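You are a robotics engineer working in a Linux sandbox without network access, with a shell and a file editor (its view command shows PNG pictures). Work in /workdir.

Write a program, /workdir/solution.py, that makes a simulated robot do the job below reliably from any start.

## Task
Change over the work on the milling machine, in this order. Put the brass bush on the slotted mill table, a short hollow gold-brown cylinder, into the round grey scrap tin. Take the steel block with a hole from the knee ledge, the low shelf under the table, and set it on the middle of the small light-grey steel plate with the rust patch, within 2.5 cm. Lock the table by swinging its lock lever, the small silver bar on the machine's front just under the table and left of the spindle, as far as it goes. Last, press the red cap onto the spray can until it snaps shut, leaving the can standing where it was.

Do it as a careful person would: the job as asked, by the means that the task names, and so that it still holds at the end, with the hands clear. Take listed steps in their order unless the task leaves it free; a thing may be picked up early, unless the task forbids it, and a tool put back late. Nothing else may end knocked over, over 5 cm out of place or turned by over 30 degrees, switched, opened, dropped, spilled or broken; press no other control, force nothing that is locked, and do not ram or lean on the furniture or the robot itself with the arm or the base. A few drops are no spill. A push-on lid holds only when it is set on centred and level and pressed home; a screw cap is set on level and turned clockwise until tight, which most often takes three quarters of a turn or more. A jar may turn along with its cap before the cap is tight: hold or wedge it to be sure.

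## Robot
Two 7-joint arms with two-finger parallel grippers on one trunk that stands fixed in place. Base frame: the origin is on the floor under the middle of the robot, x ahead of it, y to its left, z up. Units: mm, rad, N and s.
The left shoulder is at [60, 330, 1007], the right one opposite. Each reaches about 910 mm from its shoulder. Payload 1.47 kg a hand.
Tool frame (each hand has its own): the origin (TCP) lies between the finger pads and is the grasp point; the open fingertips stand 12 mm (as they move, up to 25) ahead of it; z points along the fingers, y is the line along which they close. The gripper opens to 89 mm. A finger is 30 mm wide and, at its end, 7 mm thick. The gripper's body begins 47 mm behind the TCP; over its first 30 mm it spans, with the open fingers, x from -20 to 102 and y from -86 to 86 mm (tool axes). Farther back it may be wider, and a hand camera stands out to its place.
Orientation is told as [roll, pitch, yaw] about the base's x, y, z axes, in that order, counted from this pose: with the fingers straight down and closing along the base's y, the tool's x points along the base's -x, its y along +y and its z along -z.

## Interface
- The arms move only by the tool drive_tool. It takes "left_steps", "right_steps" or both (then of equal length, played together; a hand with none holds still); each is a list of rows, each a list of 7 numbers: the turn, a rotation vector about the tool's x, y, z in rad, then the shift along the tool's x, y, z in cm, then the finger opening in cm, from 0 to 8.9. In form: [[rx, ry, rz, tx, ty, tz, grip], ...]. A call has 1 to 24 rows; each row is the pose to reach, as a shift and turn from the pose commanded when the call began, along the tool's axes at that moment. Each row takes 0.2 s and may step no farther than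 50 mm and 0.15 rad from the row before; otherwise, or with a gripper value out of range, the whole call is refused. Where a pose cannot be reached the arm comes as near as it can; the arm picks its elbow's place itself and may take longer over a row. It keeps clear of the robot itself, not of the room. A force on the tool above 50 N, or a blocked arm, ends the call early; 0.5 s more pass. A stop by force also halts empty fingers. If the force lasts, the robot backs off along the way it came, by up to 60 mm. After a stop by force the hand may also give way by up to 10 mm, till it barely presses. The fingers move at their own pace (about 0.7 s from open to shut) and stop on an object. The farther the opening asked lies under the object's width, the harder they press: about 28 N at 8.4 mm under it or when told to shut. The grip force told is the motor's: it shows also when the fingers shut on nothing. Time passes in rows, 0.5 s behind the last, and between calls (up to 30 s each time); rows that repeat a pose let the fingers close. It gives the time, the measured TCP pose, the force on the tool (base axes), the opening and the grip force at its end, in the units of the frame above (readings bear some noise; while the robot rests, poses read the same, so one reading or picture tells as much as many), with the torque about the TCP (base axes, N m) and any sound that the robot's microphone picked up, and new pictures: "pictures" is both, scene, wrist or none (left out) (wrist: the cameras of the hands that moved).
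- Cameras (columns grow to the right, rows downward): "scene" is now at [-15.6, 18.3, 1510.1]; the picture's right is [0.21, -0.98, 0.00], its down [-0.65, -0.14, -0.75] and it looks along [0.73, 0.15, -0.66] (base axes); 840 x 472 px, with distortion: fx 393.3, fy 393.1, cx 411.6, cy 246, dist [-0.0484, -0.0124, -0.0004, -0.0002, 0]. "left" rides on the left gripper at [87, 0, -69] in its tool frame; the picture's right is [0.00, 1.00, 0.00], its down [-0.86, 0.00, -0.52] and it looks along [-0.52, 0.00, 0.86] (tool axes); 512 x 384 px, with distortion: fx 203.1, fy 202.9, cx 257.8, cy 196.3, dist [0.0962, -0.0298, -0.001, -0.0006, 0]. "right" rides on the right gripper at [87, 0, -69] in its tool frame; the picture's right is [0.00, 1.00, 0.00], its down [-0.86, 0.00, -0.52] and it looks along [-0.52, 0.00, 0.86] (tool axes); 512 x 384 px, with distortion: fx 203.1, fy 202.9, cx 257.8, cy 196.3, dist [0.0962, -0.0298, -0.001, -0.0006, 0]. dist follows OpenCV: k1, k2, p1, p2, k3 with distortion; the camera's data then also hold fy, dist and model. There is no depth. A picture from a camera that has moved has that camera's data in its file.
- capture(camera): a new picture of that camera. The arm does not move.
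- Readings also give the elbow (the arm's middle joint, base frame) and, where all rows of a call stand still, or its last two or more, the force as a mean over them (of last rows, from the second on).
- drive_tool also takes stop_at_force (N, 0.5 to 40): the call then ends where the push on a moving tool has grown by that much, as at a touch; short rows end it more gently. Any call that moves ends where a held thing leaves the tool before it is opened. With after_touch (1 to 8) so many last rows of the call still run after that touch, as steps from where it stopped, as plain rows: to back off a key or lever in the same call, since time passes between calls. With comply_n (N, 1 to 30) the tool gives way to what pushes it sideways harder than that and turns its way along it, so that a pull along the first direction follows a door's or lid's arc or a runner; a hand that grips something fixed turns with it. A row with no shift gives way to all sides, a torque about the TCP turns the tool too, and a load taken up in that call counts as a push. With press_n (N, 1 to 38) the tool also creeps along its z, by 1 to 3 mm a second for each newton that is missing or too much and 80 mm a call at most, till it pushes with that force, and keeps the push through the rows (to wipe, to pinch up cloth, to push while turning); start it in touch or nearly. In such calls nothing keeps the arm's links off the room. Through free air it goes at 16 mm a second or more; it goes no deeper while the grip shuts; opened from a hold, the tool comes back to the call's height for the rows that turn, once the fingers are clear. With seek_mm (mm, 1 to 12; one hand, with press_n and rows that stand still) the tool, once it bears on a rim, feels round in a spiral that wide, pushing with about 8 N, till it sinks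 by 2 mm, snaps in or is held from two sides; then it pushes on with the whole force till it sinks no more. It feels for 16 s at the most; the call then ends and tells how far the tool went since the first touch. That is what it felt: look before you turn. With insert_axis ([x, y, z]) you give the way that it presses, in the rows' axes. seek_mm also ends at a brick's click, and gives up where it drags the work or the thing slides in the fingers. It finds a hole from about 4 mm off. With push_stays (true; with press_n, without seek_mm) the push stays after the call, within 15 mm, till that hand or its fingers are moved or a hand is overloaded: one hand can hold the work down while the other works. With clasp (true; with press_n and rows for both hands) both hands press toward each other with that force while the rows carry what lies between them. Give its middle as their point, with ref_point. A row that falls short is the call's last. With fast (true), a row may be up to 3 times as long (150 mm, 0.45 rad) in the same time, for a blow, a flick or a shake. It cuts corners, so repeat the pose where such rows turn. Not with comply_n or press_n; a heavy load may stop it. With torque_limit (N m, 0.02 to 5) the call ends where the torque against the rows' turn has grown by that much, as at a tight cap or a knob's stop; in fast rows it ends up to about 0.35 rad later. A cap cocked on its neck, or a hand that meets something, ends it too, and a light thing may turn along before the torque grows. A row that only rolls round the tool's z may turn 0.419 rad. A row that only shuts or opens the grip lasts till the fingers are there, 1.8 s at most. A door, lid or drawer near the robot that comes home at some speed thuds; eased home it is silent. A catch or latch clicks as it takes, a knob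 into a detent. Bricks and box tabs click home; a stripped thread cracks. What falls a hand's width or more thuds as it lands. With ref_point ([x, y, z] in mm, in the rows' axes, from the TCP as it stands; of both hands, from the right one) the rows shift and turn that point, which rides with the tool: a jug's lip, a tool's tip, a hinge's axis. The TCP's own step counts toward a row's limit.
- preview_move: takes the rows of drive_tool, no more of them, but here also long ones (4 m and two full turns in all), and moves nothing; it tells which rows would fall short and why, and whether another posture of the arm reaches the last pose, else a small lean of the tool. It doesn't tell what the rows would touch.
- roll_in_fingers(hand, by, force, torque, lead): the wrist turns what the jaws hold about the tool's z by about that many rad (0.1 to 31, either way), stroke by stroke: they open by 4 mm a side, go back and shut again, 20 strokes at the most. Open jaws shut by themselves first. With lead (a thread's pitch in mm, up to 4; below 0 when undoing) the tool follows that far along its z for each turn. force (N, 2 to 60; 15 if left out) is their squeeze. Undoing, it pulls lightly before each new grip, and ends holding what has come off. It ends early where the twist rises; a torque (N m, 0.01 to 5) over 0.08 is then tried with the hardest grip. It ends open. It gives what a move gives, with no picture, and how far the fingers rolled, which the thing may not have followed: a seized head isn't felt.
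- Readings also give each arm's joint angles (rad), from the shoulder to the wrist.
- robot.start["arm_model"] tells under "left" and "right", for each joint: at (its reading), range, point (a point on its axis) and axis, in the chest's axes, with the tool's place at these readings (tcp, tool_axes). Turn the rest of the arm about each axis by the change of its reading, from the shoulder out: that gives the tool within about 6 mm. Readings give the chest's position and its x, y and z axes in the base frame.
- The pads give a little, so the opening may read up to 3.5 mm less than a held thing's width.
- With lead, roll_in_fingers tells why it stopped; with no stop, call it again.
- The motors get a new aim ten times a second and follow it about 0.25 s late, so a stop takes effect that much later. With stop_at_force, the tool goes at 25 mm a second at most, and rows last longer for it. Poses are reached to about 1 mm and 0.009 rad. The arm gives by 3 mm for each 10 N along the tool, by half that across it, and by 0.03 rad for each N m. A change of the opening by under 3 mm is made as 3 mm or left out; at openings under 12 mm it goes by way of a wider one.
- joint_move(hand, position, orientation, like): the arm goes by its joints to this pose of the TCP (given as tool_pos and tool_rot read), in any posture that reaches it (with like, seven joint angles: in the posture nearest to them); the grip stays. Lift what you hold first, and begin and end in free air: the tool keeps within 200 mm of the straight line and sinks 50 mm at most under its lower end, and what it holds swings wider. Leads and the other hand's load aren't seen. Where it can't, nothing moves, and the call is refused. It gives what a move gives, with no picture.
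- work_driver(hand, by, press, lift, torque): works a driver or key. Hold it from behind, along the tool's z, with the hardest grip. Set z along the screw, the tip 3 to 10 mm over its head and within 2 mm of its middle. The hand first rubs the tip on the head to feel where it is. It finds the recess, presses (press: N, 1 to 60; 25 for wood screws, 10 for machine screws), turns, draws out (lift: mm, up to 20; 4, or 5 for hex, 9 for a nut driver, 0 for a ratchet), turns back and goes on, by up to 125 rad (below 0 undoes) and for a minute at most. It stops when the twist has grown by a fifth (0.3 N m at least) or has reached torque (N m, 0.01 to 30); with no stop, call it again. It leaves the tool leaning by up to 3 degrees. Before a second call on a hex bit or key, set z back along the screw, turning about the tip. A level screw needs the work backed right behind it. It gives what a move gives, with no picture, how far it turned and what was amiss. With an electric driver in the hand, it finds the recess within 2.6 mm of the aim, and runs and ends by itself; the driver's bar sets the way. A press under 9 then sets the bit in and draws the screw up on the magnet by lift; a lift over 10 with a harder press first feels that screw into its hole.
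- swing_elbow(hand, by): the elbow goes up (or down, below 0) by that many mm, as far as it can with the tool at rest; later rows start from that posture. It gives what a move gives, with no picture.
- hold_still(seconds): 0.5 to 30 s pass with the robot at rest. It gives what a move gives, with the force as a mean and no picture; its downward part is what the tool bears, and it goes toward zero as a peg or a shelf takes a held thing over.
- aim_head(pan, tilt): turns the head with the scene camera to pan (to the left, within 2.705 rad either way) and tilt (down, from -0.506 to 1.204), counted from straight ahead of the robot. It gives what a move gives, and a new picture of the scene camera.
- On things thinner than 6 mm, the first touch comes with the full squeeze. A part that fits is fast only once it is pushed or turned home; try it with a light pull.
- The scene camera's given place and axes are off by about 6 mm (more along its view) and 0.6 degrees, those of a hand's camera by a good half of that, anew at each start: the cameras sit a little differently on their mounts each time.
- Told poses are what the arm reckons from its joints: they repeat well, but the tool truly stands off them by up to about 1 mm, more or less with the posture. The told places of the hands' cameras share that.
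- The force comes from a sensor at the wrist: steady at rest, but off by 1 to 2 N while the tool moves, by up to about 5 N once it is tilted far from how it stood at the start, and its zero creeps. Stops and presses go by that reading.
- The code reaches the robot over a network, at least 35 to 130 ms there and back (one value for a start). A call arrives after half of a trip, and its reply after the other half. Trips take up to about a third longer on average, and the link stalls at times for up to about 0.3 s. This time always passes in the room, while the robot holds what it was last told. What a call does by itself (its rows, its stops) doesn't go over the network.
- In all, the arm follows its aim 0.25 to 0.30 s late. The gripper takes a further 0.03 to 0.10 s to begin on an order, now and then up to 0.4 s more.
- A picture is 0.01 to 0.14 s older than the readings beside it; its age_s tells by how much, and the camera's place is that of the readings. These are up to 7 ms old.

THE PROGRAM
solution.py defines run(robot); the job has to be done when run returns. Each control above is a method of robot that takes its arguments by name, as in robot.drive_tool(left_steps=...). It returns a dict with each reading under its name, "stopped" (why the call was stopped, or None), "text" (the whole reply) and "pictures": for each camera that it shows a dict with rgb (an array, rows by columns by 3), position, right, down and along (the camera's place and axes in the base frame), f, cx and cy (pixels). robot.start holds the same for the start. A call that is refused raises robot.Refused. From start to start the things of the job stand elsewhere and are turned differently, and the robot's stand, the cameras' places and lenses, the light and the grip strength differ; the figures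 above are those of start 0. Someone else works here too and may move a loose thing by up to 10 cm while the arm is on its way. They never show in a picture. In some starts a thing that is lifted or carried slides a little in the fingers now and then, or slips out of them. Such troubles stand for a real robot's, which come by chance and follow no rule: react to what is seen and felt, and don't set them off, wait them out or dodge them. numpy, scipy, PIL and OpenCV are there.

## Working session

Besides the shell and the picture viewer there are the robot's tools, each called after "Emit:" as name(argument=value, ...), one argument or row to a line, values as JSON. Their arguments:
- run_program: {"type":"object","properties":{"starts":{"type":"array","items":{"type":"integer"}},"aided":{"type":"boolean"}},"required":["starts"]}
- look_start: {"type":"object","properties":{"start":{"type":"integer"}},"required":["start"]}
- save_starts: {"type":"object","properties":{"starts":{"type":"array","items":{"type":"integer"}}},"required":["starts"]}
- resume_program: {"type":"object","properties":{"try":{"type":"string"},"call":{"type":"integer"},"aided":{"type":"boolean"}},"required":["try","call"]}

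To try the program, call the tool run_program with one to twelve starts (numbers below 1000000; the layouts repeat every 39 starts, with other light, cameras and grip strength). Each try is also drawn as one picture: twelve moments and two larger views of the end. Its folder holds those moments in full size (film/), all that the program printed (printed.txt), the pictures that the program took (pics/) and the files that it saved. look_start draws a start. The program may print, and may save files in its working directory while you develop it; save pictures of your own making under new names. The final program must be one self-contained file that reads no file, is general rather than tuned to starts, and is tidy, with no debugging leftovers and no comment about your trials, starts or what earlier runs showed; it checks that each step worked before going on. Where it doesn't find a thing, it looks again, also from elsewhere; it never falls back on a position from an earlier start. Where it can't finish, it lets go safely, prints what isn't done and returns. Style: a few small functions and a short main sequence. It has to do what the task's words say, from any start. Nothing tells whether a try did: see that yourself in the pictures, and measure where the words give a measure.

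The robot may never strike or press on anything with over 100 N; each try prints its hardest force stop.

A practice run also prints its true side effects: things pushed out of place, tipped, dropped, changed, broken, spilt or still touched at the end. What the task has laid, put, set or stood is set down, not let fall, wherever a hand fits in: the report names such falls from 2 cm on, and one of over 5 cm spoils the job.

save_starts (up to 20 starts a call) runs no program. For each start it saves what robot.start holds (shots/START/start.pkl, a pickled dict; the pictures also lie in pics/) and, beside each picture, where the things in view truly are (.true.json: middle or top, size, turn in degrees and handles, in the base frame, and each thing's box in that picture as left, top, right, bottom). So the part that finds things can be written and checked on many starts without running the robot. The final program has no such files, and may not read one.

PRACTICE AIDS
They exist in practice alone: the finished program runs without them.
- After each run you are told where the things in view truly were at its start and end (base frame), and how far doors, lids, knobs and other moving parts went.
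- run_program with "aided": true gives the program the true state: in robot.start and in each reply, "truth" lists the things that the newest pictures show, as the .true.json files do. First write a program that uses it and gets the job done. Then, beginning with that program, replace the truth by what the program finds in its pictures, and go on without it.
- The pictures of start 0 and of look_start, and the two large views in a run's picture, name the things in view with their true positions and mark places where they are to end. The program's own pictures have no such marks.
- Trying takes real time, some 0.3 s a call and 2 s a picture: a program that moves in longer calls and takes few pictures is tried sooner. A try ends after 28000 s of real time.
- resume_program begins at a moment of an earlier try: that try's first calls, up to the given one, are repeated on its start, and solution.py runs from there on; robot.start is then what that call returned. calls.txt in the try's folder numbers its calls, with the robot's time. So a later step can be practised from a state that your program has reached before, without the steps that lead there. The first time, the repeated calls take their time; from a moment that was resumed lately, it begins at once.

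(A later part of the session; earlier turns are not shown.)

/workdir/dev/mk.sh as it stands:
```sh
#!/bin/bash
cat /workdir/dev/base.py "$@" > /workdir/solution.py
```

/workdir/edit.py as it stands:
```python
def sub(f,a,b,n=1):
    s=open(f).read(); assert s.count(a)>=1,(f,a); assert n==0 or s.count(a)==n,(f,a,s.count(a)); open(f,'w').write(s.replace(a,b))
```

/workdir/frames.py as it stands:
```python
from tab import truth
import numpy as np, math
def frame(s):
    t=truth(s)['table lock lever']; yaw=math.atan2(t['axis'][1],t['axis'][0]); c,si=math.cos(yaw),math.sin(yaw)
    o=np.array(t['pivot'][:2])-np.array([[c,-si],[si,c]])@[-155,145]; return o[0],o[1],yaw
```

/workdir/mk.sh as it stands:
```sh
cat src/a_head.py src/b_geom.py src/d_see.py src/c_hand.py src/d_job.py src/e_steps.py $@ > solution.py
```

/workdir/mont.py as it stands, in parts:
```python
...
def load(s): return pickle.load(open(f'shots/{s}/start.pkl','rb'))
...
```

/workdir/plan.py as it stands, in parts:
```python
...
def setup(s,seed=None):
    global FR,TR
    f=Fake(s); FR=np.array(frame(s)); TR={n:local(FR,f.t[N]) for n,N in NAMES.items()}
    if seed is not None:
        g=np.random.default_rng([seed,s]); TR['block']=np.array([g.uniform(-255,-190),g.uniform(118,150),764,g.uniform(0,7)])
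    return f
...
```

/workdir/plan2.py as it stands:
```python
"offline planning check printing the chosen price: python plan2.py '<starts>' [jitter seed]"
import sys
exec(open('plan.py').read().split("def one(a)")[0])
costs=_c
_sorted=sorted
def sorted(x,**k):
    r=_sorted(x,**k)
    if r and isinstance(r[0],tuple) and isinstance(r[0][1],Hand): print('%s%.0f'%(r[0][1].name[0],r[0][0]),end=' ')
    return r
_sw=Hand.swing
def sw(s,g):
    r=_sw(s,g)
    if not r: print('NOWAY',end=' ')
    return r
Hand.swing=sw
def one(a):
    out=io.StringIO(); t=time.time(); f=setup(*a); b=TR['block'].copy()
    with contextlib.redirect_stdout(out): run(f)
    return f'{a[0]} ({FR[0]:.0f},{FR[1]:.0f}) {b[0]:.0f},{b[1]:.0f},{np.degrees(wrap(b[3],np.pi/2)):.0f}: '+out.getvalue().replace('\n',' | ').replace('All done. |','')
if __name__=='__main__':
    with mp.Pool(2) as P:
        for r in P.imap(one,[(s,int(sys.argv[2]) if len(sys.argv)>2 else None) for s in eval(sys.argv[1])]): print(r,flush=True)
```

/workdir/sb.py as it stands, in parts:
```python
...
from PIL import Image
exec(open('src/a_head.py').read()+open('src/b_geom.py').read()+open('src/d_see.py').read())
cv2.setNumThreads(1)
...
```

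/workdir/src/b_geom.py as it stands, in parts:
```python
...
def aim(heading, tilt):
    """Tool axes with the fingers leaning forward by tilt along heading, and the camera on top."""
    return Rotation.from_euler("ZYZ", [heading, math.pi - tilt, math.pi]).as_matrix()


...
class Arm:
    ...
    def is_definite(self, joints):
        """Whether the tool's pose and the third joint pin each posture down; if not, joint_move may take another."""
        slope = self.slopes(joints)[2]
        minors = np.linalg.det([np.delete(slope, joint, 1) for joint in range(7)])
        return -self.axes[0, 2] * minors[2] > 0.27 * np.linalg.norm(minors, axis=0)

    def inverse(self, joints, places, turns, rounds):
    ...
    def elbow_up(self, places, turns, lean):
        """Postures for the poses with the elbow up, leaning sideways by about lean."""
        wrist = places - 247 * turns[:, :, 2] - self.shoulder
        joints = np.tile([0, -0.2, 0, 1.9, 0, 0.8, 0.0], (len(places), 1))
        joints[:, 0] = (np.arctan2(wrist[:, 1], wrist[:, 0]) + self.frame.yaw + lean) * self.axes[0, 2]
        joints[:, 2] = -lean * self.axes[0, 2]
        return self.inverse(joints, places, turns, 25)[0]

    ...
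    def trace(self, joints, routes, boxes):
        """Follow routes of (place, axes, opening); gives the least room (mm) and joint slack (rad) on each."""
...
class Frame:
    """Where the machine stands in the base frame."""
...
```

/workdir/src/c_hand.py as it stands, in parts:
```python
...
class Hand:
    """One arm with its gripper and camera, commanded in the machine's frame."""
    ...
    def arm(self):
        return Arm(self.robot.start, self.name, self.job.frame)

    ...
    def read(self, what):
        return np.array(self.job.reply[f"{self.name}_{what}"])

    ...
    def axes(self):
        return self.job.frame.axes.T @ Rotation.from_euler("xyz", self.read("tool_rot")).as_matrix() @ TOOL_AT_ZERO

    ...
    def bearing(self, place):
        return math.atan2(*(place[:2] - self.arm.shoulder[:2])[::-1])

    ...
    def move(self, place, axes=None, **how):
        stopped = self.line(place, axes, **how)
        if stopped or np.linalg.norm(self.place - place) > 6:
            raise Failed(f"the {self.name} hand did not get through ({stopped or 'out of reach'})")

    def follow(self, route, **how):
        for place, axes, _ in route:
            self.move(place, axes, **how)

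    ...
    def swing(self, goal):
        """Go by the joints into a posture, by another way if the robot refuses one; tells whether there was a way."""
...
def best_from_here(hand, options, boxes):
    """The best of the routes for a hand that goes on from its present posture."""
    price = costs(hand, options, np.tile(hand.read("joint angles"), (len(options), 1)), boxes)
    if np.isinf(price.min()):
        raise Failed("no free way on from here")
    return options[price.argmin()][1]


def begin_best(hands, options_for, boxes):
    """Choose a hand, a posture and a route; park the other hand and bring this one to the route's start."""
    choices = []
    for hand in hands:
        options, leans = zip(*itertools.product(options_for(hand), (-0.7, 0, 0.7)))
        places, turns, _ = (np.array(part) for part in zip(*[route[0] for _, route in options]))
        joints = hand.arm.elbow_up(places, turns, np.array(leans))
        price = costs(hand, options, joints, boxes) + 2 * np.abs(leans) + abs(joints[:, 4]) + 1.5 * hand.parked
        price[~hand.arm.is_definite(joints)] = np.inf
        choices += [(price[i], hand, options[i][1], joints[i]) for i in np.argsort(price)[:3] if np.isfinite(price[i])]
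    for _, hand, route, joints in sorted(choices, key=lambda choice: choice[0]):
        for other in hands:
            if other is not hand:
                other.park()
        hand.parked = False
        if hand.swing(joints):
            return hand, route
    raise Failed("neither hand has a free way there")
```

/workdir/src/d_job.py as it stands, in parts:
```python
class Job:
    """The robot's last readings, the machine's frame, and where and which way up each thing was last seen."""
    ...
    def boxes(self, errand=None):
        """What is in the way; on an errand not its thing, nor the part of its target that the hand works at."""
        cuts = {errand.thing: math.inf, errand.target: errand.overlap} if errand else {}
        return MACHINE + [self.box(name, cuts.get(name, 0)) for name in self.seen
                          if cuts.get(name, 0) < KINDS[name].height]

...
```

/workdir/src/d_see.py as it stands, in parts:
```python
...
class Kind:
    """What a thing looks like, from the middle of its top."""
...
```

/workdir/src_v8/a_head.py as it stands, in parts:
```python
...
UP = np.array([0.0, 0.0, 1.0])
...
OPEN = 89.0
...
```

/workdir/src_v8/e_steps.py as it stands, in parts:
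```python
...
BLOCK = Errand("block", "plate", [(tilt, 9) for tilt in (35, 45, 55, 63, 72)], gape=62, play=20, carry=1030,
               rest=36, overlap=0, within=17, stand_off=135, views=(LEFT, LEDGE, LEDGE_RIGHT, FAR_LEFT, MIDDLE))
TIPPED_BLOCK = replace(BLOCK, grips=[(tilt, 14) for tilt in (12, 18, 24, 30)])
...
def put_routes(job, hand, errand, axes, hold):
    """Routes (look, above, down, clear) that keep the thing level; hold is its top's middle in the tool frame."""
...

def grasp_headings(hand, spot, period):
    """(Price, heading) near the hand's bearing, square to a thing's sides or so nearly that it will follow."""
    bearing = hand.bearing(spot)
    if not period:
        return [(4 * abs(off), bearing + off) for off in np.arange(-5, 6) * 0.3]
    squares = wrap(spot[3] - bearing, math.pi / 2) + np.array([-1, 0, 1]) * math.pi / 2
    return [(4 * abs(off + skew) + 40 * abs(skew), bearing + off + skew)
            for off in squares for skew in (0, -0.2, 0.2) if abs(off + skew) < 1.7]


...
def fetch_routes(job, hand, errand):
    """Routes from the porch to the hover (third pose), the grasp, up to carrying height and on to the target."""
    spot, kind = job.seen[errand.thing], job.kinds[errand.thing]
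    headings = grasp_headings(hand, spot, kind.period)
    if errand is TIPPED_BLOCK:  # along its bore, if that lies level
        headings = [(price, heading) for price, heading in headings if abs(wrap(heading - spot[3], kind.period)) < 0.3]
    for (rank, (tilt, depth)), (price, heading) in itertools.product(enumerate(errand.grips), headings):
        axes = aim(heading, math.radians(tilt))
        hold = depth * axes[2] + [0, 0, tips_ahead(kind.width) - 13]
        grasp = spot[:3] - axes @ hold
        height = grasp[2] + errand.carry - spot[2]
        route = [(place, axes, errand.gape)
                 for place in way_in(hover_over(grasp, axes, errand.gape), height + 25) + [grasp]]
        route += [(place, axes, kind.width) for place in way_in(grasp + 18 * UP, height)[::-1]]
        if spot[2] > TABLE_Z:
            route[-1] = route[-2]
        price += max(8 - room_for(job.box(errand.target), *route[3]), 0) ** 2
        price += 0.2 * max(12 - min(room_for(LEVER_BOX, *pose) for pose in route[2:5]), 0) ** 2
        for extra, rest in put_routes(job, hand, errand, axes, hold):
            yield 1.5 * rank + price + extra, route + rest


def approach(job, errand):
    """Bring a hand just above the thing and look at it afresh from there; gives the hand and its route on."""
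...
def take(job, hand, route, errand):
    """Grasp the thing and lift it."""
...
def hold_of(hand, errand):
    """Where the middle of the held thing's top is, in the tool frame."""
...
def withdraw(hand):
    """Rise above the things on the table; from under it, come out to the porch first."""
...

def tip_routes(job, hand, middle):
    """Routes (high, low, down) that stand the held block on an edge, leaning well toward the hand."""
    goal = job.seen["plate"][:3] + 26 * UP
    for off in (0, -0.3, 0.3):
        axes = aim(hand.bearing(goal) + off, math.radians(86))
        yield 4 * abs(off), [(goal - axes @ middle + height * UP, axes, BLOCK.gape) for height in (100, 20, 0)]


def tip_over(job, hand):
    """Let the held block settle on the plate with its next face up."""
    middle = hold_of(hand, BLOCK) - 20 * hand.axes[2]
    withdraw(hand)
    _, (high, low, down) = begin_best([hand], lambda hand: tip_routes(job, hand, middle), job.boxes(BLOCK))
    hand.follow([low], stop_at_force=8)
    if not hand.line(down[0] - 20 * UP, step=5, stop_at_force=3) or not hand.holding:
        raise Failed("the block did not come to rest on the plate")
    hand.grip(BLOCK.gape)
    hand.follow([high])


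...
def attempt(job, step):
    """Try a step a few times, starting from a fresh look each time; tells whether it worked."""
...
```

```bash
cd /workdir && export OMP_NUM_THREADS=1 && cat > blk.py <<'E'
"block step prices under variants"
import sys,multiprocessing as mp
exec(open('plan.py').read().split("def one(a)")[0])
costs=_c
LE=(-0.7,0,0.7,-1.3,1.3,-0.35,0.35)
def one(s):
    f=setup(s); job=Job(f); job.frame=Frame(*FR); job.seen={k:v for k,v in TR.items() if k!='bush'}
    rows=[]
    for hand in job.hands:
        options, leans = zip(*itertools.product(fetch_routes(job,hand,BLOCK), LE))
        places, turns, _ = (np.array(part) for part in zip(*[route[0] for _, route in options]))
        joints = hand.arm.elbow_up(places, turns, np.array(leans))
        room,slack=hand.arm.trace(joints,[r for _,r in options],job.boxes(BLOCK))
        pref=np.array([p for p,_ in options])
        price = np.where((room > 1) & (slack > 0.03),pref+0.1 * np.maximum(20 - room, 0) ** 2 + 150 * np.maximum(0.45 - slack, 0) ** 2,np.inf) + 2 * np.abs(leans) + abs(joints[:, 4])
        ok=hand.arm.is_definite(joints)
        rows+=[(price[i],hand.name[0],math.degrees(math.acos(-turns[i,2,2])),room[i],slack[i],ok[i],leans[i],joints[i,5]) for i in range(len(price)) if np.isfinite(price[i])]
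    rows.sort()
    def pick(c):
        r=next((r for r in rows if c(r)),None)
        return '--' if r is None else f'{r[0]:3.0f}{r[1]}{r[2]:.0f} rm{r[3]:3.0f} sl{r[4]:.2f} le{r[6]:4.1f}'
    return f'{s:2d} '+' | '.join([pick(lambda r:r[6] in LE[:3]),pick(lambda r:r[6] in LE[:3] and r[5]),pick(lambda r:r[6] in LE[:5] and r[5]),pick(lambda r:r[5])])
if __name__=='__main__':
    with mp.Pool(2) as P:
        for r in P.imap(one,eval(sys.argv[1])): print(r,flush=True)
E
time python blk.py '[0,3,5,6,12,14,16,17,18,19,22,32,35]'
```

```text
 0   9l55 rm 17 sl0.27 le 0.0 |  13r55 rm 17 sl0.80 le 0.0 |  13r55 rm 17 sl0.80 le 0.0 |  13r55 rm 17 sl0.80 le 0.0
 3  24r72 rm 10 sl0.44 le 0.0 |  24r63 rm 17 sl0.23 le-0.7 |  24r63 rm 17 sl0.23 le-0.7 |  24r63 rm 17 sl0.23 le-0.7
 5   9l72 rm 17 sl0.40 le 0.0 |  21r63 rm 17 sl0.47 le 0.0 |  21r63 rm 17 sl0.47 le 0.0 |  21r63 rm 17 sl0.47 le 0.0
 6   8l63 rm 17 sl0.44 le 0.7 |  10r63 rm 17 sl0.52 le 0.0 |  10r63 rm 17 sl0.52 le 0.0 |  10r63 rm 17 sl0.52 le 0.0
12  15l63 rm 17 sl0.23 le-0.7 |  31r55 rm  8 sl0.68 le 0.0 |  31r55 rm  8 sl0.68 le 0.0 |  31r55 rm  8 sl0.68 le 0.0
14  18r72 rm 17 sl0.25 le 0.0 |  18r72 rm 17 sl0.25 le 0.0 |  18r72 rm 17 sl0.25 le 0.0 |  18r72 rm 17 sl0.25 le 0.0
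16   9r55 rm 17 sl0.75 le 0.0 |   9r55 rm 17 sl0.75 le 0.0 |   9r55 rm 17 sl0.75 le 0.0 |   9r55 rm 17 sl0.75 le 0.0
17   6r45 rm 18 sl0.55 le 0.0 |   6r45 rm 18 sl0.55 le 0.0 |   6r45 rm 18 sl0.55 le 0.0 |   6r45 rm 18 sl0.55 le 0.0
18  12r55 rm 17 sl0.89 le 0.0 |  12r55 rm 17 sl0.89 le 0.0 |  12r55 rm 17 sl0.89 le 0.0 |  12r55 rm 17 sl0.89 le 0.0
19  35r72 rm  8 sl0.58 le 0.7 |  36l63 rm 12 sl0.07 le 0.7 |  36l63 rm 12 sl0.07 le 0.7 |  36l63 rm 12 sl0.07 le 0.7
22  63l72 rm 12 sl0.16 le-0.7 |  63l72 rm 12 sl0.16 le-0.7 |  61l72 rm 12 sl0.21 le-1.3 |  61l72 rm 12 sl0.21 le-1.3
32  12r63 rm 17 sl0.54 le 0.0 |  12r63 rm 17 sl0.54 le 0.0 |  12r63 rm 17 sl0.54 le 0.0 |  11r63 rm 17 sl0.61 le-0.3
35   8l63 rm 17 sl0.42 le 0.7 |  10r63 rm 17 sl0.48 le 0.0 |  10r63 rm 17 sl0.48 le 0.0 |  10r63 rm 17 sl0.48 le 0.0
real	0m47.433s
user	1m21.260s
sys	0m7.295s
```

```bash
cd /workdir && export OMP_NUM_THREADS=1 && cat > blk2.py <<'E'
"block step prices with a lead-in"
import sys,multiprocessing as mp
exec(open('plan.py').read().split("def one(a)")[0])
costs=_c
def one(s):
    f=setup(*s) if isinstance(s,tuple) else setup(s); job=Job(f); job.frame=Frame(*FR); job.seen={k:v for k,v in TR.items() if k!='bush'}
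    rows=[]
    for hand in job.hands:
      for dip in (0,0.5,0.8):
        options, leans = zip(*itertools.product(fetch_routes(job,hand,BLOCK), (-0.7,0,0.7)))
        places, turns0, _ = (np.array(part) for part in zip(*[route[0] for _, route in options]))
        turns=turns0@Rotation.from_rotvec([0,-dip,0]).as_matrix()
        assert dip==0 or turns[-1,2,2]<turns0[-1,2,2]
        joints = hand.arm.elbow_up(places, turns, np.array(leans))
        room,slack=hand.arm.trace(joints,[r for _,r in options],job.boxes(BLOCK))
        pref=np.array([p for p,_ in options])
        price = np.where((room > 1) & (slack > 0.03),pref+0.1 * np.maximum(20 - room, 0) ** 2 + 150 * np.maximum(0.45 - slack, 0) ** 2,np.inf) + 2 * np.abs(leans) + abs(joints[:, 4])
        ok=hand.arm.is_definite(joints)
        rows+=[(price[i],hand.name[0],math.degrees(math.acos(-turns0[i,2,2])),room[i],slack[i],ok[i],leans[i],dip) for i in range(len(price)) if np.isfinite(price[i])]
    rows.sort()
    def pick(c):
        r=next((r for r in rows if c(r)),None)
        return '--' if r is None else f'{r[0]:3.0f}{r[1]}{r[2]:.0f} rm{r[3]:3.0f} sl{r[4]:.2f} le{r[6]:4.1f}'
    return f'{s} '+' | '.join([pick(lambda r:r[7]==0),pick(lambda r:r[7]==0 and r[5]),pick(lambda r:r[7]==.5 and r[5]),pick(lambda r:r[7]==.8 and r[5])])
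if __name__=='__main__':
    with mp.Pool(2) as P:
        for r in P.imap(one,eval(sys.argv[1])): print(r,flush=True)
E
time python blk2.py '[0,3,5,6,12,14,19,22,35]+[(s,1) for s in (1,3,4,9,17,22,23,32,37,7,20)]'
```

```text
0   9l55 rm 17 sl0.27 le 0.0 |  13r55 rm 17 sl0.80 le 0.0 |   9l55 rm 17 sl0.27 le 0.0 |   9l55 rm 17 sl0.27 le 0.0
3  24r72 rm 10 sl0.44 le 0.0 |  24r63 rm 17 sl0.23 le-0.7 |  15r63 rm 17 sl0.81 le 0.7 |  15r63 rm 17 sl0.80 le 0.7
5   9l72 rm 17 sl0.40 le 0.0 |  21r63 rm 17 sl0.47 le 0.0 |  10l72 rm 17 sl0.40 le-0.7 |  10l72 rm 17 sl0.40 le-0.7
6   8l63 rm 17 sl0.44 le 0.7 |  10r63 rm 17 sl0.52 le 0.0 |   9l63 rm 17 sl0.40 le 0.0 |  10l63 rm 17 sl0.37 le 0.0
12  15l63 rm 17 sl0.23 le-0.7 |  31r55 rm  8 sl0.68 le 0.0 |  14l63 rm 17 sl0.24 le-0.7 |  14l63 rm 17 sl0.25 le-0.7
14  18r72 rm 17 sl0.25 le 0.0 |  18r72 rm 17 sl0.25 le 0.0 |  18r72 rm 17 sl0.25 le-0.7 |  17r72 rm 17 sl0.26 le-0.7
19  35r72 rm  8 sl0.58 le 0.7 |  36l63 rm 12 sl0.07 le 0.7 |  39l72 rm 17 sl0.15 le-0.7 |  28r72 rm 11 sl0.60 le 0.7
22  63l72 rm 12 sl0.16 le-0.7 |  63l72 rm 12 sl0.16 le-0.7 |  62l72 rm 12 sl0.17 le-0.7 |  62l72 rm 12 sl0.17 le-0.7
35   8l63 rm 17 sl0.42 le 0.7 |  10r63 rm 17 sl0.48 le 0.0 |   8l63 rm 17 sl0.42 le 0.7 |   8l63 rm 17 sl0.42 le 0.7
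(1, 1)   4r45 rm 18 sl0.59 le 0.0 |   4r45 rm 18 sl0.59 le 0.0 |   4r45 rm 18 sl0.59 le 0.0 |   4r45 rm 18 sl0.59 le 0.0
(3, 1)   7r45 rm 17 sl0.47 le 0.0 |   7r45 rm 17 sl0.47 le 0.0 |   6r45 rm 17 sl0.48 le 0.0 |   6r45 rm 17 sl0.40 le 0.0
(4, 1)   5l45 rm 18 sl0.57 le 0.0 |   5l45 rm 18 sl0.57 le 0.0 |   4l45 rm 18 sl0.54 le 0.0 |   4l45 rm 18 sl0.54 le 0.0
(9, 1)   6r63 rm 17 sl0.66 le 0.0 |  10r55 rm 17 sl0.55 le 0.0 |   6r63 rm 17 sl0.65 le 0.0 |   6r63 rm 17 sl0.65 le 0.0
(17, 1)   8r55 rm 17 sl0.72 le 0.0 |   8r55 rm 17 sl0.72 le 0.0 |   7r55 rm 17 sl0.71 le 0.0 |   7r55 rm 17 sl0.71 le 0.0
(22, 1)   5r45 rm 18 sl0.77 le 0.0 |   5r45 rm 18 sl0.77 le 0.0 |   5r45 rm 18 sl0.76 le 0.0 |   5r45 rm 18 sl0.76 le 0.0
(23, 1)   8l55 rm 17 sl0.56 le 0.0 |   8l55 rm 17 sl0.56 le 0.0 |   7l55 rm 17 sl0.54 le 0.0 |   8l55 rm 17 sl0.55 le-0.7
(32, 1)   6r45 rm 18 sl0.81 le 0.0 |   6r45 rm 18 sl0.81 le 0.0 |   5r45 rm 18 sl0.81 le 0.0 |   5r45 rm 18 sl0.82 le 0.0
(37, 1)   6r55 rm 17 sl0.52 le 0.0 |   6r55 rm 17 sl0.52 le 0.0 |   6r55 rm 17 sl0.40 le 0.0 |   6r55 rm 17 sl0.39 le 0.0
(7, 1)   3l45 rm 17 sl0.40 le 0.0 |   3l45 rm 17 sl0.40 le 0.0 |   4l45 rm 17 sl0.36 le 0.0 |   5l55 rm 17 sl0.38 le 0.0
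(20, 1)   8l55 rm 17 sl0.54 le 0.0 |   8l55 rm 17 sl0.54 le 0.0 |   7l55 rm 17 sl0.55 le 0.0 |   7l55 rm 17 sl0.41 le 0.0
real	1m27.331s
user	2m37.546s
sys	0m14.187s
```

```bash
cd /workdir && export OMP_NUM_THREADS=1 && python - <<'E'
from edit import sub
H='src/c_hand.py'
sub(H,'''def begin_best(hands''','''def entries(arm, poses, leans):
    """Definite postures from which to enter the poses, with the fingers dipped if need be, and their prices."""
    places, turns, _ = (np.array(part) for part in zip(*poses))
    dipped = ~arm.is_definite(arm.elbow_up(places, turns, leans))
    joints = arm.elbow_up(places, turns @ Rotation.from_rotvec(np.outer(dipped, [0, -0.6, 0])).as_matrix(), leans)
    return joints, np.where(arm.is_definite(joints), 2 * abs(leans) + abs(joints[:, 4]) + 4 * dipped, np.inf)


def begin_best(hands''')
sub(H,'''        places, turns, _ = (np.array(part) for part in zip(*[route[0] for _, route in options]))
        joints = hand.arm.elbow_up(places, turns, np.array(leans))
        price = costs(hand, options, joints, boxes) + 2 * np.abs(leans) + abs(joints[:, 4]) + 1.5 * hand.parked
        price[~hand.arm.is_definite(joints)] = np.inf
''','''        joints, price = entries(hand.arm, [route[0] for _, route in options], np.array(leans))
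        price += costs(hand, options, joints, boxes) + 1.5 * hand.parked
''')
sub(H,'''        if hand.swing(joints):
            return hand, route''','''        if hand.swing(joints):
            hand.follow(route[:1])
            return hand, route''')
E
time python plan2.py 'range(39)'
```

```text
0 (725,30) -216,140,-25: r0 l2 l0 bush l 15; l0 l0 l1 l13 block l 55; l0 r4 r0 r2 cap r 50; r0  
1 (725,30) -206,144,-45: r0 l2 l0 bush l 15; l0 l0 l1 r7 block r 55; l2 r4 r0 r3 cap r 50; r0  
2 (725,30) -233,135,14: r0 l2 l0 bush l 15; l0 l0 l1 l5 block l 45; l0 r4 r0 r2 cap r 50; r0  
3 (675,80) -200,141,-32: r1 l2 l0 bush l 15; l0 l0 l3 r21 block r 63; l2 r9 r1 r2 cap r 50; r1  
4 (775,30) -233,135,14: r0 l2 l2 bush l 22; l0 l0 l1 l5 block l 45; l0 r4 r0 r2 cap r 50; r0  
5 (775,30) -189,144,-38: r0 l2 l0 bush l 15; l0 l0 l1 l14 block l 72; l0 r4 r0 r4 cap r 50; r0  
6 (775,30) -191,136,2: r0 l2 l0 bush l 15; l0 l0 l1 r13 block r 63; l2 r4 r0 r2 cap r 50; r0  
7 (569,-527) -239,139,8: r4 r1 r1 bush r 15; r1 r1 r1 l6 block l 45; l0 l7 r6 r7 cap r 50; r4  
8 (725,30) -233,135,14: r0 l2 l0 bush l 15; l0 l0 l1 l5 block l 45; l0 r4 r0 r2 cap r 50; r0  
9 (725,80) -210,143,2: r1 l2 l0 bush l 15; l0 l0 l1 r10 block r 55; l2 r10 r1 r3 cap r 50; r1  
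10 (725,30) -233,135,14: r0 l2 l0 bush l 15; l0 l0 l1 l6 block l 45; l0 r4 r0 r3 cap r 50; r0  
11 (725,80) -233,135,14: r1 l2 l0 bush l 15; l0 l0 l1 l4 block l 45; l0 r10 r1 r5 cap r 58; r1  
12 (725,30) -193,140,-27: r0 l2 l0 bush l 15; l0 l0 l1 l18 block l 63; l0 r4 r0 r2 cap r 50; r0  
13 (725,30) -233,135,14: r0 l2 l0 bush l 15; l0 l0 l1 l5 block l 45; l0 r4 r0 r2 cap r 50; r0  
14 (725,30) -183,143,33: r0 l2 l0 bush l 15; l0 l0 l1 l18 block l 72; l0 r4 r0 l4 cap l 50; l1  
15 (725,30) -201,145,15: r0 l2 l0 bush l 15; l0 l0 l1 r9 block r 55; l2 r4 r0 r3 cap r 50; r0  
16 (725,30) -205,142,-9: r0 l2 l0 bush l 15; l0 l0 l1 r10 block r 55; l2 r4 r0 l4 cap l 50; l1  
17 (675,80) -233,135,14: r1 l2 l0 bush l 15; l0 l0 l3 r7 block r 45; l2 r9 r1 r2 cap r 50; r1  
18 (675,80) -220,145,-25: r1 l2 l0 bush l 15; l0 l0 l3 r13 block r 55; l2 r9 r1 l4 cap l 50; l1  
19 (675,80) -189,144,-33: r1 l2 l0 bush l 15; l0 l0 l3 l36 block l 63; l0 r9 r1 r2 cap r 50; r1  
20 (534,-491) -233,135,14: r7 r1 r3 bush r 30; r1 r1 r1 r6 block r 45; r1 l8 r8 r8 cap r 50; r7  
21 (725,30) -233,135,14: r0 l2 l0 bush l 15; l0 l0 l1 l5 block l 45; l0 r4 r0 r3 cap r 50; r0  
22 (625,30) -184,143,-28: r0 l3 l0 bush l 15; l2 l2 r2 l65 block l 72; l2 r9 r0 r3 cap r 50; r0  
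23 (825,30) -246,137,6: r0 l2 l0 bush l 15; l0 l0 l1 l4 block l 45; l0 r4 r0 r4 cap r 50; r0  
24 (725,80) -233,135,14: r1 l2 l0 bush l 15; l0 l0 l1 l6 block l 45; l0 r10 r1 r2 cap r 50; r1  
25 (725,30) -222,147,12: r0 l2 l0 bush l 15; l0 l0 l1 l8 block l 45; l0 r4 r0 r2 cap r 50; r0  
26 (725,80) -233,135,14: r1 l2 l0 bush l 15; l0 l0 l1 l6 block l 45; l0 r10 r1 r2 cap r 50; r1  
27 (725,30) -202,138,10: r0 l2 l0 bush l 15; l0 l0 l1 r11 block r 55; l2 r4 r0 r3 cap r 50; r0  
28 (725,80) -233,135,14: r1 l2 l0 bush l 15; l0 l0 l1 l4 block l 45; l0 r10 r1 l4 cap l 50; l1  
29 (725,30) -233,135,14: r0 l2 l0 bush l 15; l0 l0 l1 l5 block l 45; l0 r4 r0 r2 cap r 50; r0  
30 (725,80) -233,135,14: r1 l2 l0 bush l 15; l0 l0 l1 l4 block l 45; l0 r10 r1 r2 cap r 50; r1  
31 (775,80) -233,135,14: r1 l2 l1 bush l 15; l0 l0 l1 l4 block l 45; l0 r4 r1 r2 cap r 50; r1  
32 (675,30) -188,139,5: r0 l2 l0 bush l 15; l0 l0 l1 r13 block r 63; l2 r4 r0 r2 cap r 50; r0  
33 (725,30) -190,138,9: r0 l2 l0 bush l 15; l0 l0 l1 r13 block r 63; l2 r4 r0 r2 cap r 50; r0  
34 (775,30) -233,135,14: r0 l2 l3 bush l 22; l0 l0 l1 l6 block l 45; l0 r4 r0 r2 cap r 50; r0  
35 (775,30) -193,138,-6: r0 l2 l0 bush l 15; l0 l0 l1 r12 block r 63; l2 r4 r0 r2 cap r 50; r0  
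36 (725,30) -257,141,2: r0 l2 l0 bush l 15; l0 l0 l1 r8 block r 45; l2 r4 r0 r2 cap r 50; r0  
37 (675,30) -233,135,14: r0 l2 l0 bush l 15; l0 l0 l1 l6 block l 45; l0 r4 r0 r2 cap r 50; r0  
38 (675,30) -233,135,14: r0 l2 l0 bush l 15; l0 l0 l1 l6 block l 45; l0 r4 r0 r7 cap r 58; r0  
real	6m48.363s
user	12m53.902s
sys	0m19.161s
```

```bash
cd /workdir && cat > dev/off.py <<'E'


np.set_printoptions(suppress=True, linewidth=200, precision=2)
_hop=Hand.hop
def hop(self,joints):
    j0=self.read('joint angles')
    try: r=_hop(self,joints)
    except Exception as e:
        print('HOP',self.name,j0,joints,str(e)[:100]); raise
    if abs(self.read('joint angles')-joints).max()>0.1: print('OFF',self.name,j0,joints,self.read('joint angles'))
    return r
Hand.hop=hop
E
cat dev/off.py > dev/r479.py; cat >> dev/r479.py <<'E'
import pickle
class Proxy:
    def __init__(s,robot,start): s._r=robot; s.start=start
    def __getattr__(s,k): return getattr(s._r,k)
def run(robot):
    job=Job(Proxy(robot,pickle.load(open('/workdir/shots/479/start.pkl','rb')))); job.reply=robot.start
    job.frame=Frame(*pickle.load(open('/workdir/v/cache_062_start479.pkl','rb'))[1]); job.touched={'bush','block'}
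    job.hands[1].parked=True; job.hands[0].opening=0
    print([attempt(job,s) for s in (set_block,)]); print(job.seen['block'])
E
sh mk.sh dev/r479.py
```

```text
(no output)
```

Emit:
resume_program(
  try="062_start479",
  call=57,
)

```text
start 479: the program ran to its end; ended at 535 s after 193 calls; force stops 0; side effects: block knee tipped; block knee on the floor; lead coupler was pushed out of place; block knee was dropped, not set down; picture: runs/071_start479/film.png
truly, at the start (base frame, mm): blind bush middle [665.0, 303.0, 978.0], turned -90.0 degrees; scrap tin middle [645.0, 451.0, 970.0], turned -90.0 degrees; half-chamfered steel block middle [492.0, 215.0, 746.0], turned -76.0 degrees; steel plate middle [665.0, 303.0, 948.0], turned -90.0 degrees; table lock lever middle [570.0, 215.0, 815.0], turned to 0.0 degrees (shut 0.0, open 70.0); penetrating oil can middle [777.0, -120.0, 1021.0], turned -150.0 degrees; lid middle [605.0, -80.0, 963.0], turned -90.0 degrees; quill lock lever middle [693.0, -48.0, 1332.0], turned to 0.0 degrees (shut 0.0, open 80.0); spindle middle [725.0, 80.0, 1168.0], turned to 0.0 degrees (shut 0.0, open 360.0); quill middle [725.0, 80.0, 1292.0], slid to -0.0 (shut 0.0, open 60.0)
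truly, at the end (base frame, mm): blind bush middle [645.0, 452.0, 974.0], turned -76.0 degrees; scrap tin middle [643.0, 451.0, 970.0], turned -90.0 degrees; steel plate middle [665.0, 303.0, 948.0], turned -90.0 degrees; table lock lever middle [570.0, 215.0, 815.0], turned to 0.0 degrees (shut 0.0, open 70.0); penetrating oil can middle [777.0, -120.0, 1021.0], turned -150.0 degrees; mill table middle [699.0, 104.0, 911.0], slid to 0.0 (shut -60.0, open 60.0); spindle middle [725.0, 80.0, 1168.0], turned to 0.0 degrees (shut 0.0, open 360.0); lid middle [605.0, -80.0, 963.0], turned -90.0 degrees; quill middle [725.0, 80.0, 1292.0], slid to -0.0 (shut 0.0, open 60.0); saddle middle [715.0, 75.0, 806.0], slid to 0.0 (shut -20.0, open 40.0); orange air gun trigger middle [511.0, 24.0, 738.0], turned to -0.0 degrees (shut 0.0, open 14.0); air blow gun middle [494.0, 56.0, 739.0], turned -90.0 degrees; quill lock lever middle [693.0, -48.0, 1332.0], turned to 0.0 degrees (shut 0.0, open 80.0); saddle lock lever middle [563.0, -122.0, 805.0], turned to 0.0 degrees (shut 0.0, open 70.0); cross feed handwheel middle [406.0, 77.0, 645.0], turned to 0.0 degrees (shut 0.0, open 360.0)
truly, parts that move: table lock lever turns from 0 (shut) to 70 (open) degrees: 0 at the start, 0 to 0 on the way, 0 at the end; quill lock lever turns from 0 (shut) to 80 (open) degrees: 0 at the start, 0 to 0 on the way, 0 at the end; spindle turns from 0 (shut) to 360 (open) degrees: 0 at the start, 0 to 0 on the way, 0 at the end; quill slides from 0 (shut) to 60 (open) mm: -0 at the start, -0 to -0 on the way, -0 at the end; saddle lock lever turns from 0 (shut) to 70 (open) degrees: 0 at the start, 0 to 0 on the way, 0 at the end; mill table slides from -60 (shut) to 60 (open) mm: 0 at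 the start, 0 to 0 on the way, 0 at the end; right table handwheel turns from 0 (shut) to 360 (open) degrees: 0 at the start, 0 to 0 on the way, 0 at the end; left table handwheel turns from 0 (shut) to 360 (open) degrees: 0 at the start, 0 to 0 on the way, 0 at the end
OFF left [-0.56 -0.48  0.51  2.25  0.05  0.86  0.28] [-1.64 -0.79  1.66  2.45  0.26 -0.71  0.62] [-1.66 -1.21  1.39  2.45 -0.28 -0.72  1.4 ]
OFF left [-0.54 -0.67  0.56  2.3   0.15  0.97  0.37] [-1.64 -0.79  1.66  2.45  0.26 -0.71  0.62] [-1.66 -1.2   1.39  2.45 -0.29 -0.71  1.39]
OFF left [-0.7  -0.52  0.6   2.37  0.26  0.89  0.21] [-1.49 -0.63  1.63  2.33  0.27 -0.87  0.51] [ 0.65 -0.18 -0.31  2.21 -2.64  0.72  2.71]
OFF left [-0.27 -0.42  0.27  2.3  -1.61 -0.02  2.25] [-1.64 -0.79  1.66  2.45  0.26 -0.71  0.62] [-1.66 -1.21  1.39  2.45 -0.28 -0.72  1.4 ]
HOP left [ 0.1  -0.58  0.19  1.88  0.4   1.99 -0.07] [ 0.07 -0.35  0.1   2.07  0.2   1.04 -0.04] the left arm was stopped (stopped (left hand): the held thing left the tool; the commanded pose is n
set_block: the left arm was stopped (stopped (left hand): the held thing left the tool; the commanded pose is now the measured one)
set_block: the fingers shut to 0 mm, not on the block
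OFF right [ 0.33  0.64  0.8   1.62 -1.82  1.49  2.06] [ 0.66  0.02  0.05  1.91 -0.93  1.64  0.96] [ 0.56  0.02  0.15  1.91 -0.93  1.65  0.97]
set_block: neither hand has a free way there
set_block: the fingers shut to 0 mm, not on the block
set_block: the fingers shut to 0 mm, not on the block
[False]
[-173.65 -125.85  770.      1.55]
```

View /workdir/runs/071_start479/film.png

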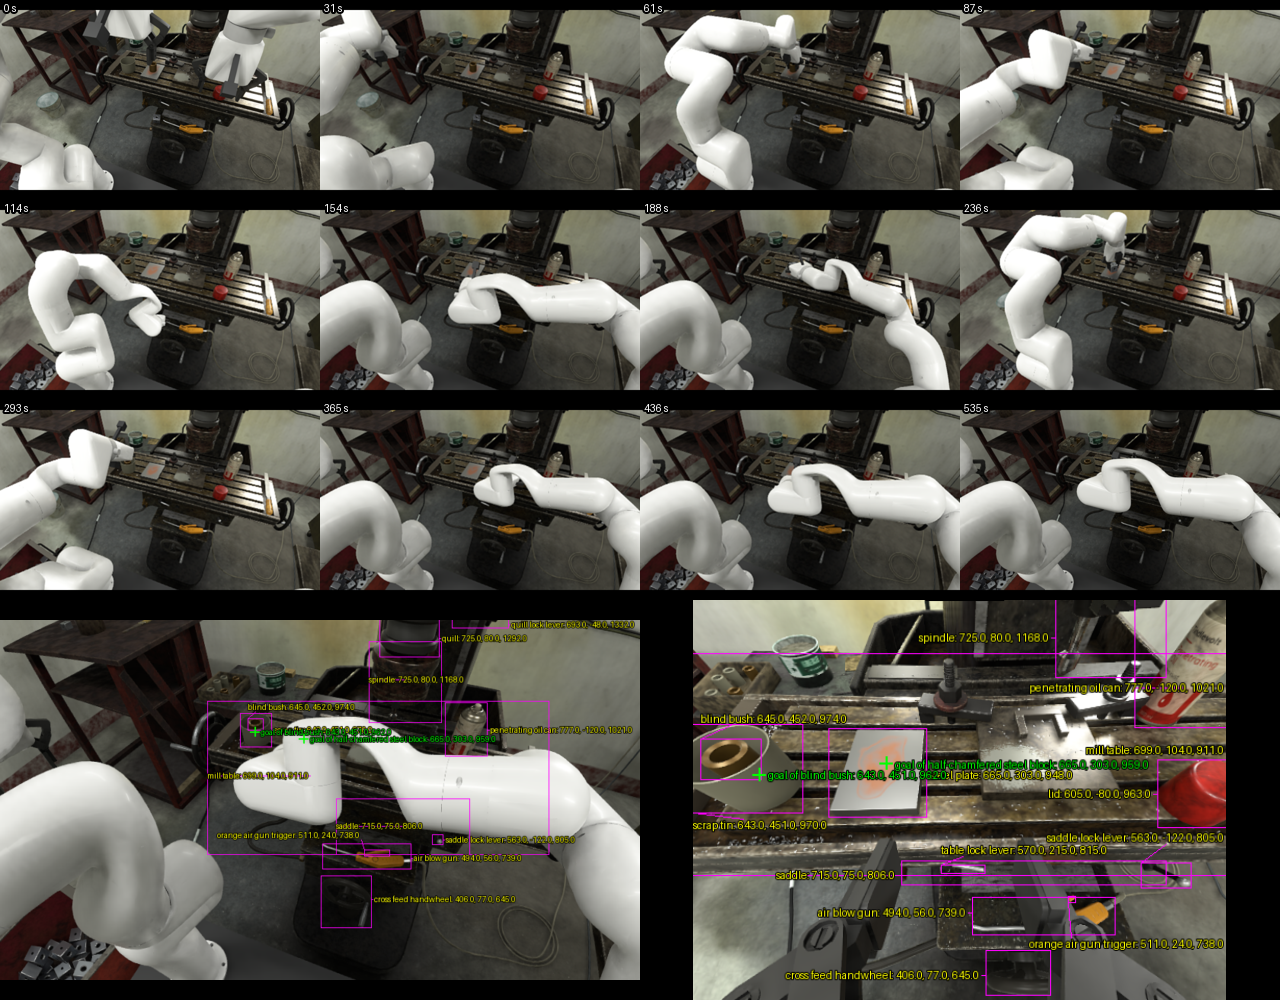

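```bash
cd /workdir && sh mk.sh; ls runs/071_start479/pics/*.png | xargs -n1 basename | tr '\n' ' '; cat runs/071_start479/calls.txt | awk '{printf "%s %s %s; ",$1,$2,substr($4,1,1)}' | cut -c1-2600
```

```text
078_left.png 083_left.png 095_right.png 104_right.png 106_right.png 107_right.png 125_left.png 132_left.png 134_left.png 141_left.png 172_left.png 176_left.png 181_left.png 195_right.png 198_right.png 216_left.png 221_left.png 225_left.png 232_left.png 236_left.png 246_right.png 248_right.png 266_left.png 271_left.png 283_right.png 285_right.png 1 2.1 c; 2 2.3 c; 3 8.9 j; 4 10.8 j; 5 13.4 j; 6 16.1 j; 7 18.7 j; 8 20.1 d; 9 20.2 c; 10 25.8 j; 11 28.3 j; 12 30.8 j; 13 32.4 j; 14 33.9 d; 15 34.0 c; 16 49.3 j; 17 50.9 d; 18 53.4 d; 19 54.6 d; 20 54.8 c; 21 56.5 d; 22 59.5 d; 23 61.4 d; 24 63.0 d; 25 64.3 d; 26 65.2 d; 27 65.3 c; 28 67.9 d; 29 68.0 c; 30 68.3 c; 31 69.6 d; 32 74.3 d; 33 76.0 d; 34 78.1 d; 35 79.3 d; 36 81.0 j; 37 82.6 j; 38 84.5 d; 39 84.6 c; 40 86.6 j; 41 88.1 d; 42 88.2 c; 43 95.5 j; 44 97.0 d; 45 97.1 c; 46 100.8 j; 47 102.5 d; 48 105.8 d; 49 106.8 d; 50 106.9 c; 51 108.8 d; 52 112.0 d; 53 113.9 d; 54 114.8 d; 55 115.7 d; 56 117.8 d; 57 119.9 d; 58 125.0 j; 59 126.0 d; 60 128.1 d; 61 128.2 c; 62 136.1 j; 63 137.0 d; 64 138.4 d; 65 138.6 c; 66 143.9 j; 67 146.4 j; 68 148.7 j; 69 151.4 j; 70 154.2 j; 71 155.0 d; 72 156.9 d; 73 160.0 d; 74 161.0 d; 75 161.2 c; 76 163.5 d; 77 166.8 d; 78 168.7 d; 79 170.3 d; 80 171.8 d; 81 175.9 d; 82 176.0 c; 83 178.7 d; 84 178.8 c; 85 182.1 c; 86 184.5 d; 87 187.9 d; 88 189.6 d; 89 191.7 d; 90 192.7 d; 91 195.1 j; 92 197.2 j; 93 198.9 j; 94 200.7 j; 95 203.1 j; 96 205.7 j; 97 207.3 j; 98 208.2 d; 99 209.6 d; 100 209.7 c; 101 219.7 j; 102 220.5 d; 103 222.4 d; 104 225.1 d; 105 225.9 d; 106 226.1 c; 107 230.6 d; 108 230.8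 c; 109 233.9 d; 110 235.6 d; 111 236.5 d; 112 237.3 d; 113 238.2 d; 114 238.3 c; 115 239.8 d; 116 242.4 j; 117 243.7 j; 118 245.4 j; 119 248.3 j; 120 251.5 j; 121 253.4 j; 122 254.7 j; 123 257.3 j; 124 260.2 j; 125 263.3 j; 126 265.1 j; 127 266.9 j; 128 271.1 j; 129 273.2 j; 130 275.3 j; 131 277.2 j; 132 280.5 j; 133 283.7 j; 134 285.5 j; 135 287.5 j; 136 288.8 j; 137 291.6 j; 138 293.3 j; 139 294.2 d; 140 296.4 d; 141 296.5 c; 142 304.9 j; 143 305.8 d; 144 307.2 d; 145 307.4 c; 146 311.0 j; 147 311.9 d; 148 313.4 d; 149 313.5 c; 150 319.3 j; 151 321.1 j; 152 322.9 j; 153 325.6 j; 154 327.8 j; 155 329.8 j; 156 332.0 j; 157 334.0 j; 158 335.7 d; 159 337.2 d; 160 340.2 d; 161 343.3 d; 162 343.4 c; 163 346.0 d; 164 346.1 c; 165 349.1 d; 166 352.4 d; 167 354.2 d; 168 356.1 d; 169 359.6 d; 170 363.4 d; 171 365.0 j; 172 367.8 j; 173 370.7 j; 174 372.4 j; 175 374.2 j; 176 375.9 j; 177 378.5 j; 178 380.1 j; 179 381.0 d; 180 382.4 d; 181 382.5 c; 182 391.2 j; 183 392.1 d; 184 393.5 d; 185 393.7 c; 186 397.4 j; 187 398.2 d; 188 399.7 d; 189 399.8 c; 190 406.1 d; 191 408.5 d; 192 410.6 j; 193 411.4 d; 194 412.9 d; 195 413.1 c; 196 420.9 j; 197 421.7 d; 198 423.2 d; 199 423.3 c; 200 429.0 j; 201 430.8 j; 202 433.7 j; 203 435.6 j; 204 437.3 d; 205 438.7 d; 206 441.8 d; 207 444.9 d; 208 445.0 c; 209 447.4 d; 210 447.6 c; 211 449.8 d; 212 453.1 d; 
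```

```bash
cd /workdir && export OMP_NUM_THREADS=1 && python - <<'E'
from edit import sub
sub('src/b_geom.py','''        return -self.axes[0, 2] * minors[2] > 0.27 * np.linalg.norm(minors, axis=0)
''','''        return (-self.axes[0, 2] * minors[2] > 0.27 * np.linalg.norm(minors, axis=0)) & (joints[:, 5] > 0.15)
''')
sub('src/c_hand.py','''    dipped = ~arm.is_definite(arm.elbow_up(places, turns, leans))
    joints = arm.elbow_up(places, turns @ Rotation.from_rotvec(np.outer(dipped, [0, -0.6, 0])).as_matrix(), leans)
    return joints, np.where(arm.is_definite(joints), 2 * abs(leans) + abs(joints[:, 4]) + 4 * dipped, np.inf)
''','''    joints, price = np.zeros((len(poses), 7)), np.full(len(poses), np.inf)
    for dip in (1.1, 0.6, 0):
        tried = arm.elbow_up(places, turns @ Rotation.from_rotvec([0, -dip, 0]).as_matrix(), leans)
        good = arm.is_definite(tried)
        joints[good], price[good] = tried[good], 7 * dip
    return joints, price + 2 * abs(leans) + abs(joints[:, 4])
''')
E
cat > tip.py <<'E'
"stand_up planning across layouts"
import sys,multiprocessing as mp
exec(open('plan2.py').read().split("def one(a)")[0])
N=[0]; _h=Hand.hop
def hop(s,j): N[0]+=1; return _h(s,j)
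Hand.hop=hop
def one(s):
    out=io.StringIO(); f=setup(s); job=Job(f); job.frame=Frame(*FR); job.seen={k:v for k,v in TR.items() if k!='bush'}
    g=np.random.default_rng(s)
    with contextlib.redirect_stdout(out):
      for k in range(2):
        TR['block']=job.seen['block']=TR['plate']*[1,1,1,0]+[0,0,42,g.uniform(0,3.14)]; job.kinds['block']=SIDE
        try:
            hand,route=approach(job,TIPPED_BLOCK); take(job,hand,route,TIPPED_BLOCK); N[0]=0
            try: tip_over(job,hand)
            except Failed as e:
                if 'rest' not in str(e): raise
            print('hops',N[0],end=' | '); hand.opening=OPEN; hand.move(hand.place+120*UP)
        except Failed as e: print(e,end=' | ')
    return f'{s} ({FR[0]:.0f},{FR[1]:.0f}) '+out.getvalue()
SIDE=Kind(42, 42, math.pi, 0.37,[],[],[])
_find=find
def find(hand,kind): return TR['block'].copy(),1.
if __name__=='__main__':
    with mp.Pool(2) as P:
        for r in P.imap(one,eval(sys.argv[1])): print(r,flush=True)
E
time python tip.py '[0,3,4,7,9,11,14,17,20,22,23,31,32]'
```

```text
Traceback (most recent call last):
  File "/workdir/tip.py", line 3, in <module>
    exec(open('plan2.py').read().split("def one(a)")[0])
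    ~~~~^^^^^^^^^^^^^^^^^^^^^^^^^^^^^^^^^^^^^^^^^^^^^^^^
  File "<string>", line 3
    exec(open('plan.py').read().split("
                                      ^
SyntaxError: unterminated string literal (detected at line 3)

real	0m0.083s
user	0m0.053s
sys	0m0.009s
```

```bash
cd /workdir && export OMP_NUM_THREADS=1 && sed -i "s/exec(open('plan2.py').read().split(\"def one(a)\")\[0\])/exec(open('plan2.py').read().split('\\\\ndef one(a)')[0])/" tip.py && head -4 tip.py && time python tip.py '[0,3,4,7,9,11,14,17,20,22,23,31,32]'
```

```text
"stand_up planning across layouts"
import sys,multiprocessing as mp
exec(open('plan2.py').read().split('\ndef one(a)')[0])
N=[0]; _h=Hand.hop
0 (725,30) l5 l8 hops 2 | l5 l8 hops 4 | 
3 (675,80) l3 l8 hops 1 | l5 l8 hops 2 | 
4 (775,30) l1 l8 hops 5 | l13 l8 hops 3 | 
7 (569,-527) r6 r7 hops 1 | r6 r7 hops 1 | 
9 (725,80) l3 l8 hops 2 | l5 l8 hops 4 | 
11 (725,80) l3 l8 hops 2 | l8 l8 hops 2 | 
14 (725,30) l3 l8 hops 2 | l7 l8 hops 2 | 
17 (675,80) l3 l8 hops 1 | l4 l8 hops 2 | 
20 (534,-491) r1 r9 hops 2 | r4 r9 hops 2 | 
22 (625,30) l7 l9 hops 1 | l5 l9 hops 1 | 
23 (825,30) l8 l4 hops 3 | l10 l4 hops 3 | 
31 (775,80) l4 l7 hops 6 | l7 l7 hops 6 | 
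32 (675,30) l4 l8 hops 2 | l6 l8 hops 2 | 
real	0m36.798s
user	1m4.166s
sys	0m3.393s
```

```bash
cd /workdir && export OMP_NUM_THREADS=1 && python - <<'E'
from edit import sub
E='src/e_steps.py'
sub(E,'''def tip_routes(job, hand, middle):
    """Routes (high, low, down) that stand the held block on an edge, leaning well toward the hand."""
    goal = job.seen["plate"][:3] + 26 * UP
    for off in (0, -0.3, 0.3):
        axes = aim(hand.bearing(goal) + off, math.radians(86))
        yield 4 * abs(off), [(goal - axes @ middle + height * UP, axes, BLOCK.gape) for height in (100, 20, 0)]


def tip_over(job, hand):
    """Let the held block settle on the plate with its next face up."""
    middle = hold_of(hand, BLOCK) - 20 * hand.axes[2]
    withdraw(hand)
    _, (high, low, down) = begin_best([hand], lambda hand: tip_routes(job, hand, middle), job.boxes(BLOCK))
    hand.follow([low], stop_at_force=8)
''','''def tip_over(job, hand):
    """Let the held block settle on the plate with its next face up."""
    routes = tip_routes(job, hand, BLOCK, hand.axes, hold_of(hand, BLOCK))
    high, low, down = best_from_here(hand, list(routes), job.boxes(BLOCK))
    hand.follow([high])
    hand.follow([low], stop_at_force=8)
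''')
sub(E,'''def grasp_headings(''','''def tip_routes(job, hand, errand, axes, hold):
    """Routes (high, low, down) that stand the held block on an edge, leaning well toward the hand."""
    goal, middle = job.seen[errand.target][:3] + 26 * UP, hold - 20 * axes[2]
    for off in (0, -0.3, 0.3):
        turn = aim(hand.bearing(goal) + off, math.radians(86))
        yield 4 * abs(off), [(goal - turn @ middle + height * UP, turn, errand.gape) for height in (100, 20, 0)]


def grasp_headings(''')
sub(E,'''        for extra, rest in put_routes(job, hand, errand, axes, hold):
            yield 1.5''','''        for extra, rest in (tip_routes if errand is TIPPED_BLOCK else put_routes)(job, hand, errand, axes, hold):
            yield 1.5''')
E
time python tip.py 'list(range(0,39,2))+[7,23,31]'
```

```text
0 (725,30) l10 hops 0 | l10 hops 0 | 
2 (725,30) l10 hops 0 | l11 hops 0 | 
4 (775,30) l3 hops 0 | l14 hops 0 | 
6 (775,30) l12 hops 0 | l11 hops 0 | 
8 (725,30) l32 hops 0 | l11 hops 0 | 
10 (725,30) l6 hops 0 | l8 hops 0 | 
12 (725,30) l10 hops 0 | l4 hops 0 | 
14 (725,30) l8 hops 0 | l11 hops 0 | 
16 (725,30) l11 hops 0 | l12 no free way on from here | 
18 (675,80) l11 hops 0 | l8 hops 0 | 
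20 (534,-491) r10 no free way on from here | r18 hops 0 | 
22 (625,30) l10 hops 0 | l10 hops 0 | 
24 (725,80) r9 hops 0 | l13 hops 0 | 
26 (725,80) l14 hops 0 | l10 hops 0 | 
28 (725,80) l7 hops 0 | l6 hops 0 | 
30 (725,80) l10 hops 0 | l13 hops 0 | 
32 (675,30) l8 hops 0 | l11 NOWAY NOWAY NOWAY neither hand has a free way there | 
34 (775,30) l9 hops 0 | l8 no free way on from here | 
36 (725,30) l9 hops 0 | l12 hops 0 | 
38 (675,30) l15 hops 0 | l8 hops 0 | 
7 (569,-527) r13 hops 0 | r15 hops 0 | 
23 (825,30) l10 hops 0 | l11 hops 0 | 
31 (775,80) l6 hops 0 | l8 NOWAY hops 0 | 
real	0m50.828s
user	1m32.585s
sys	0m3.704s
```

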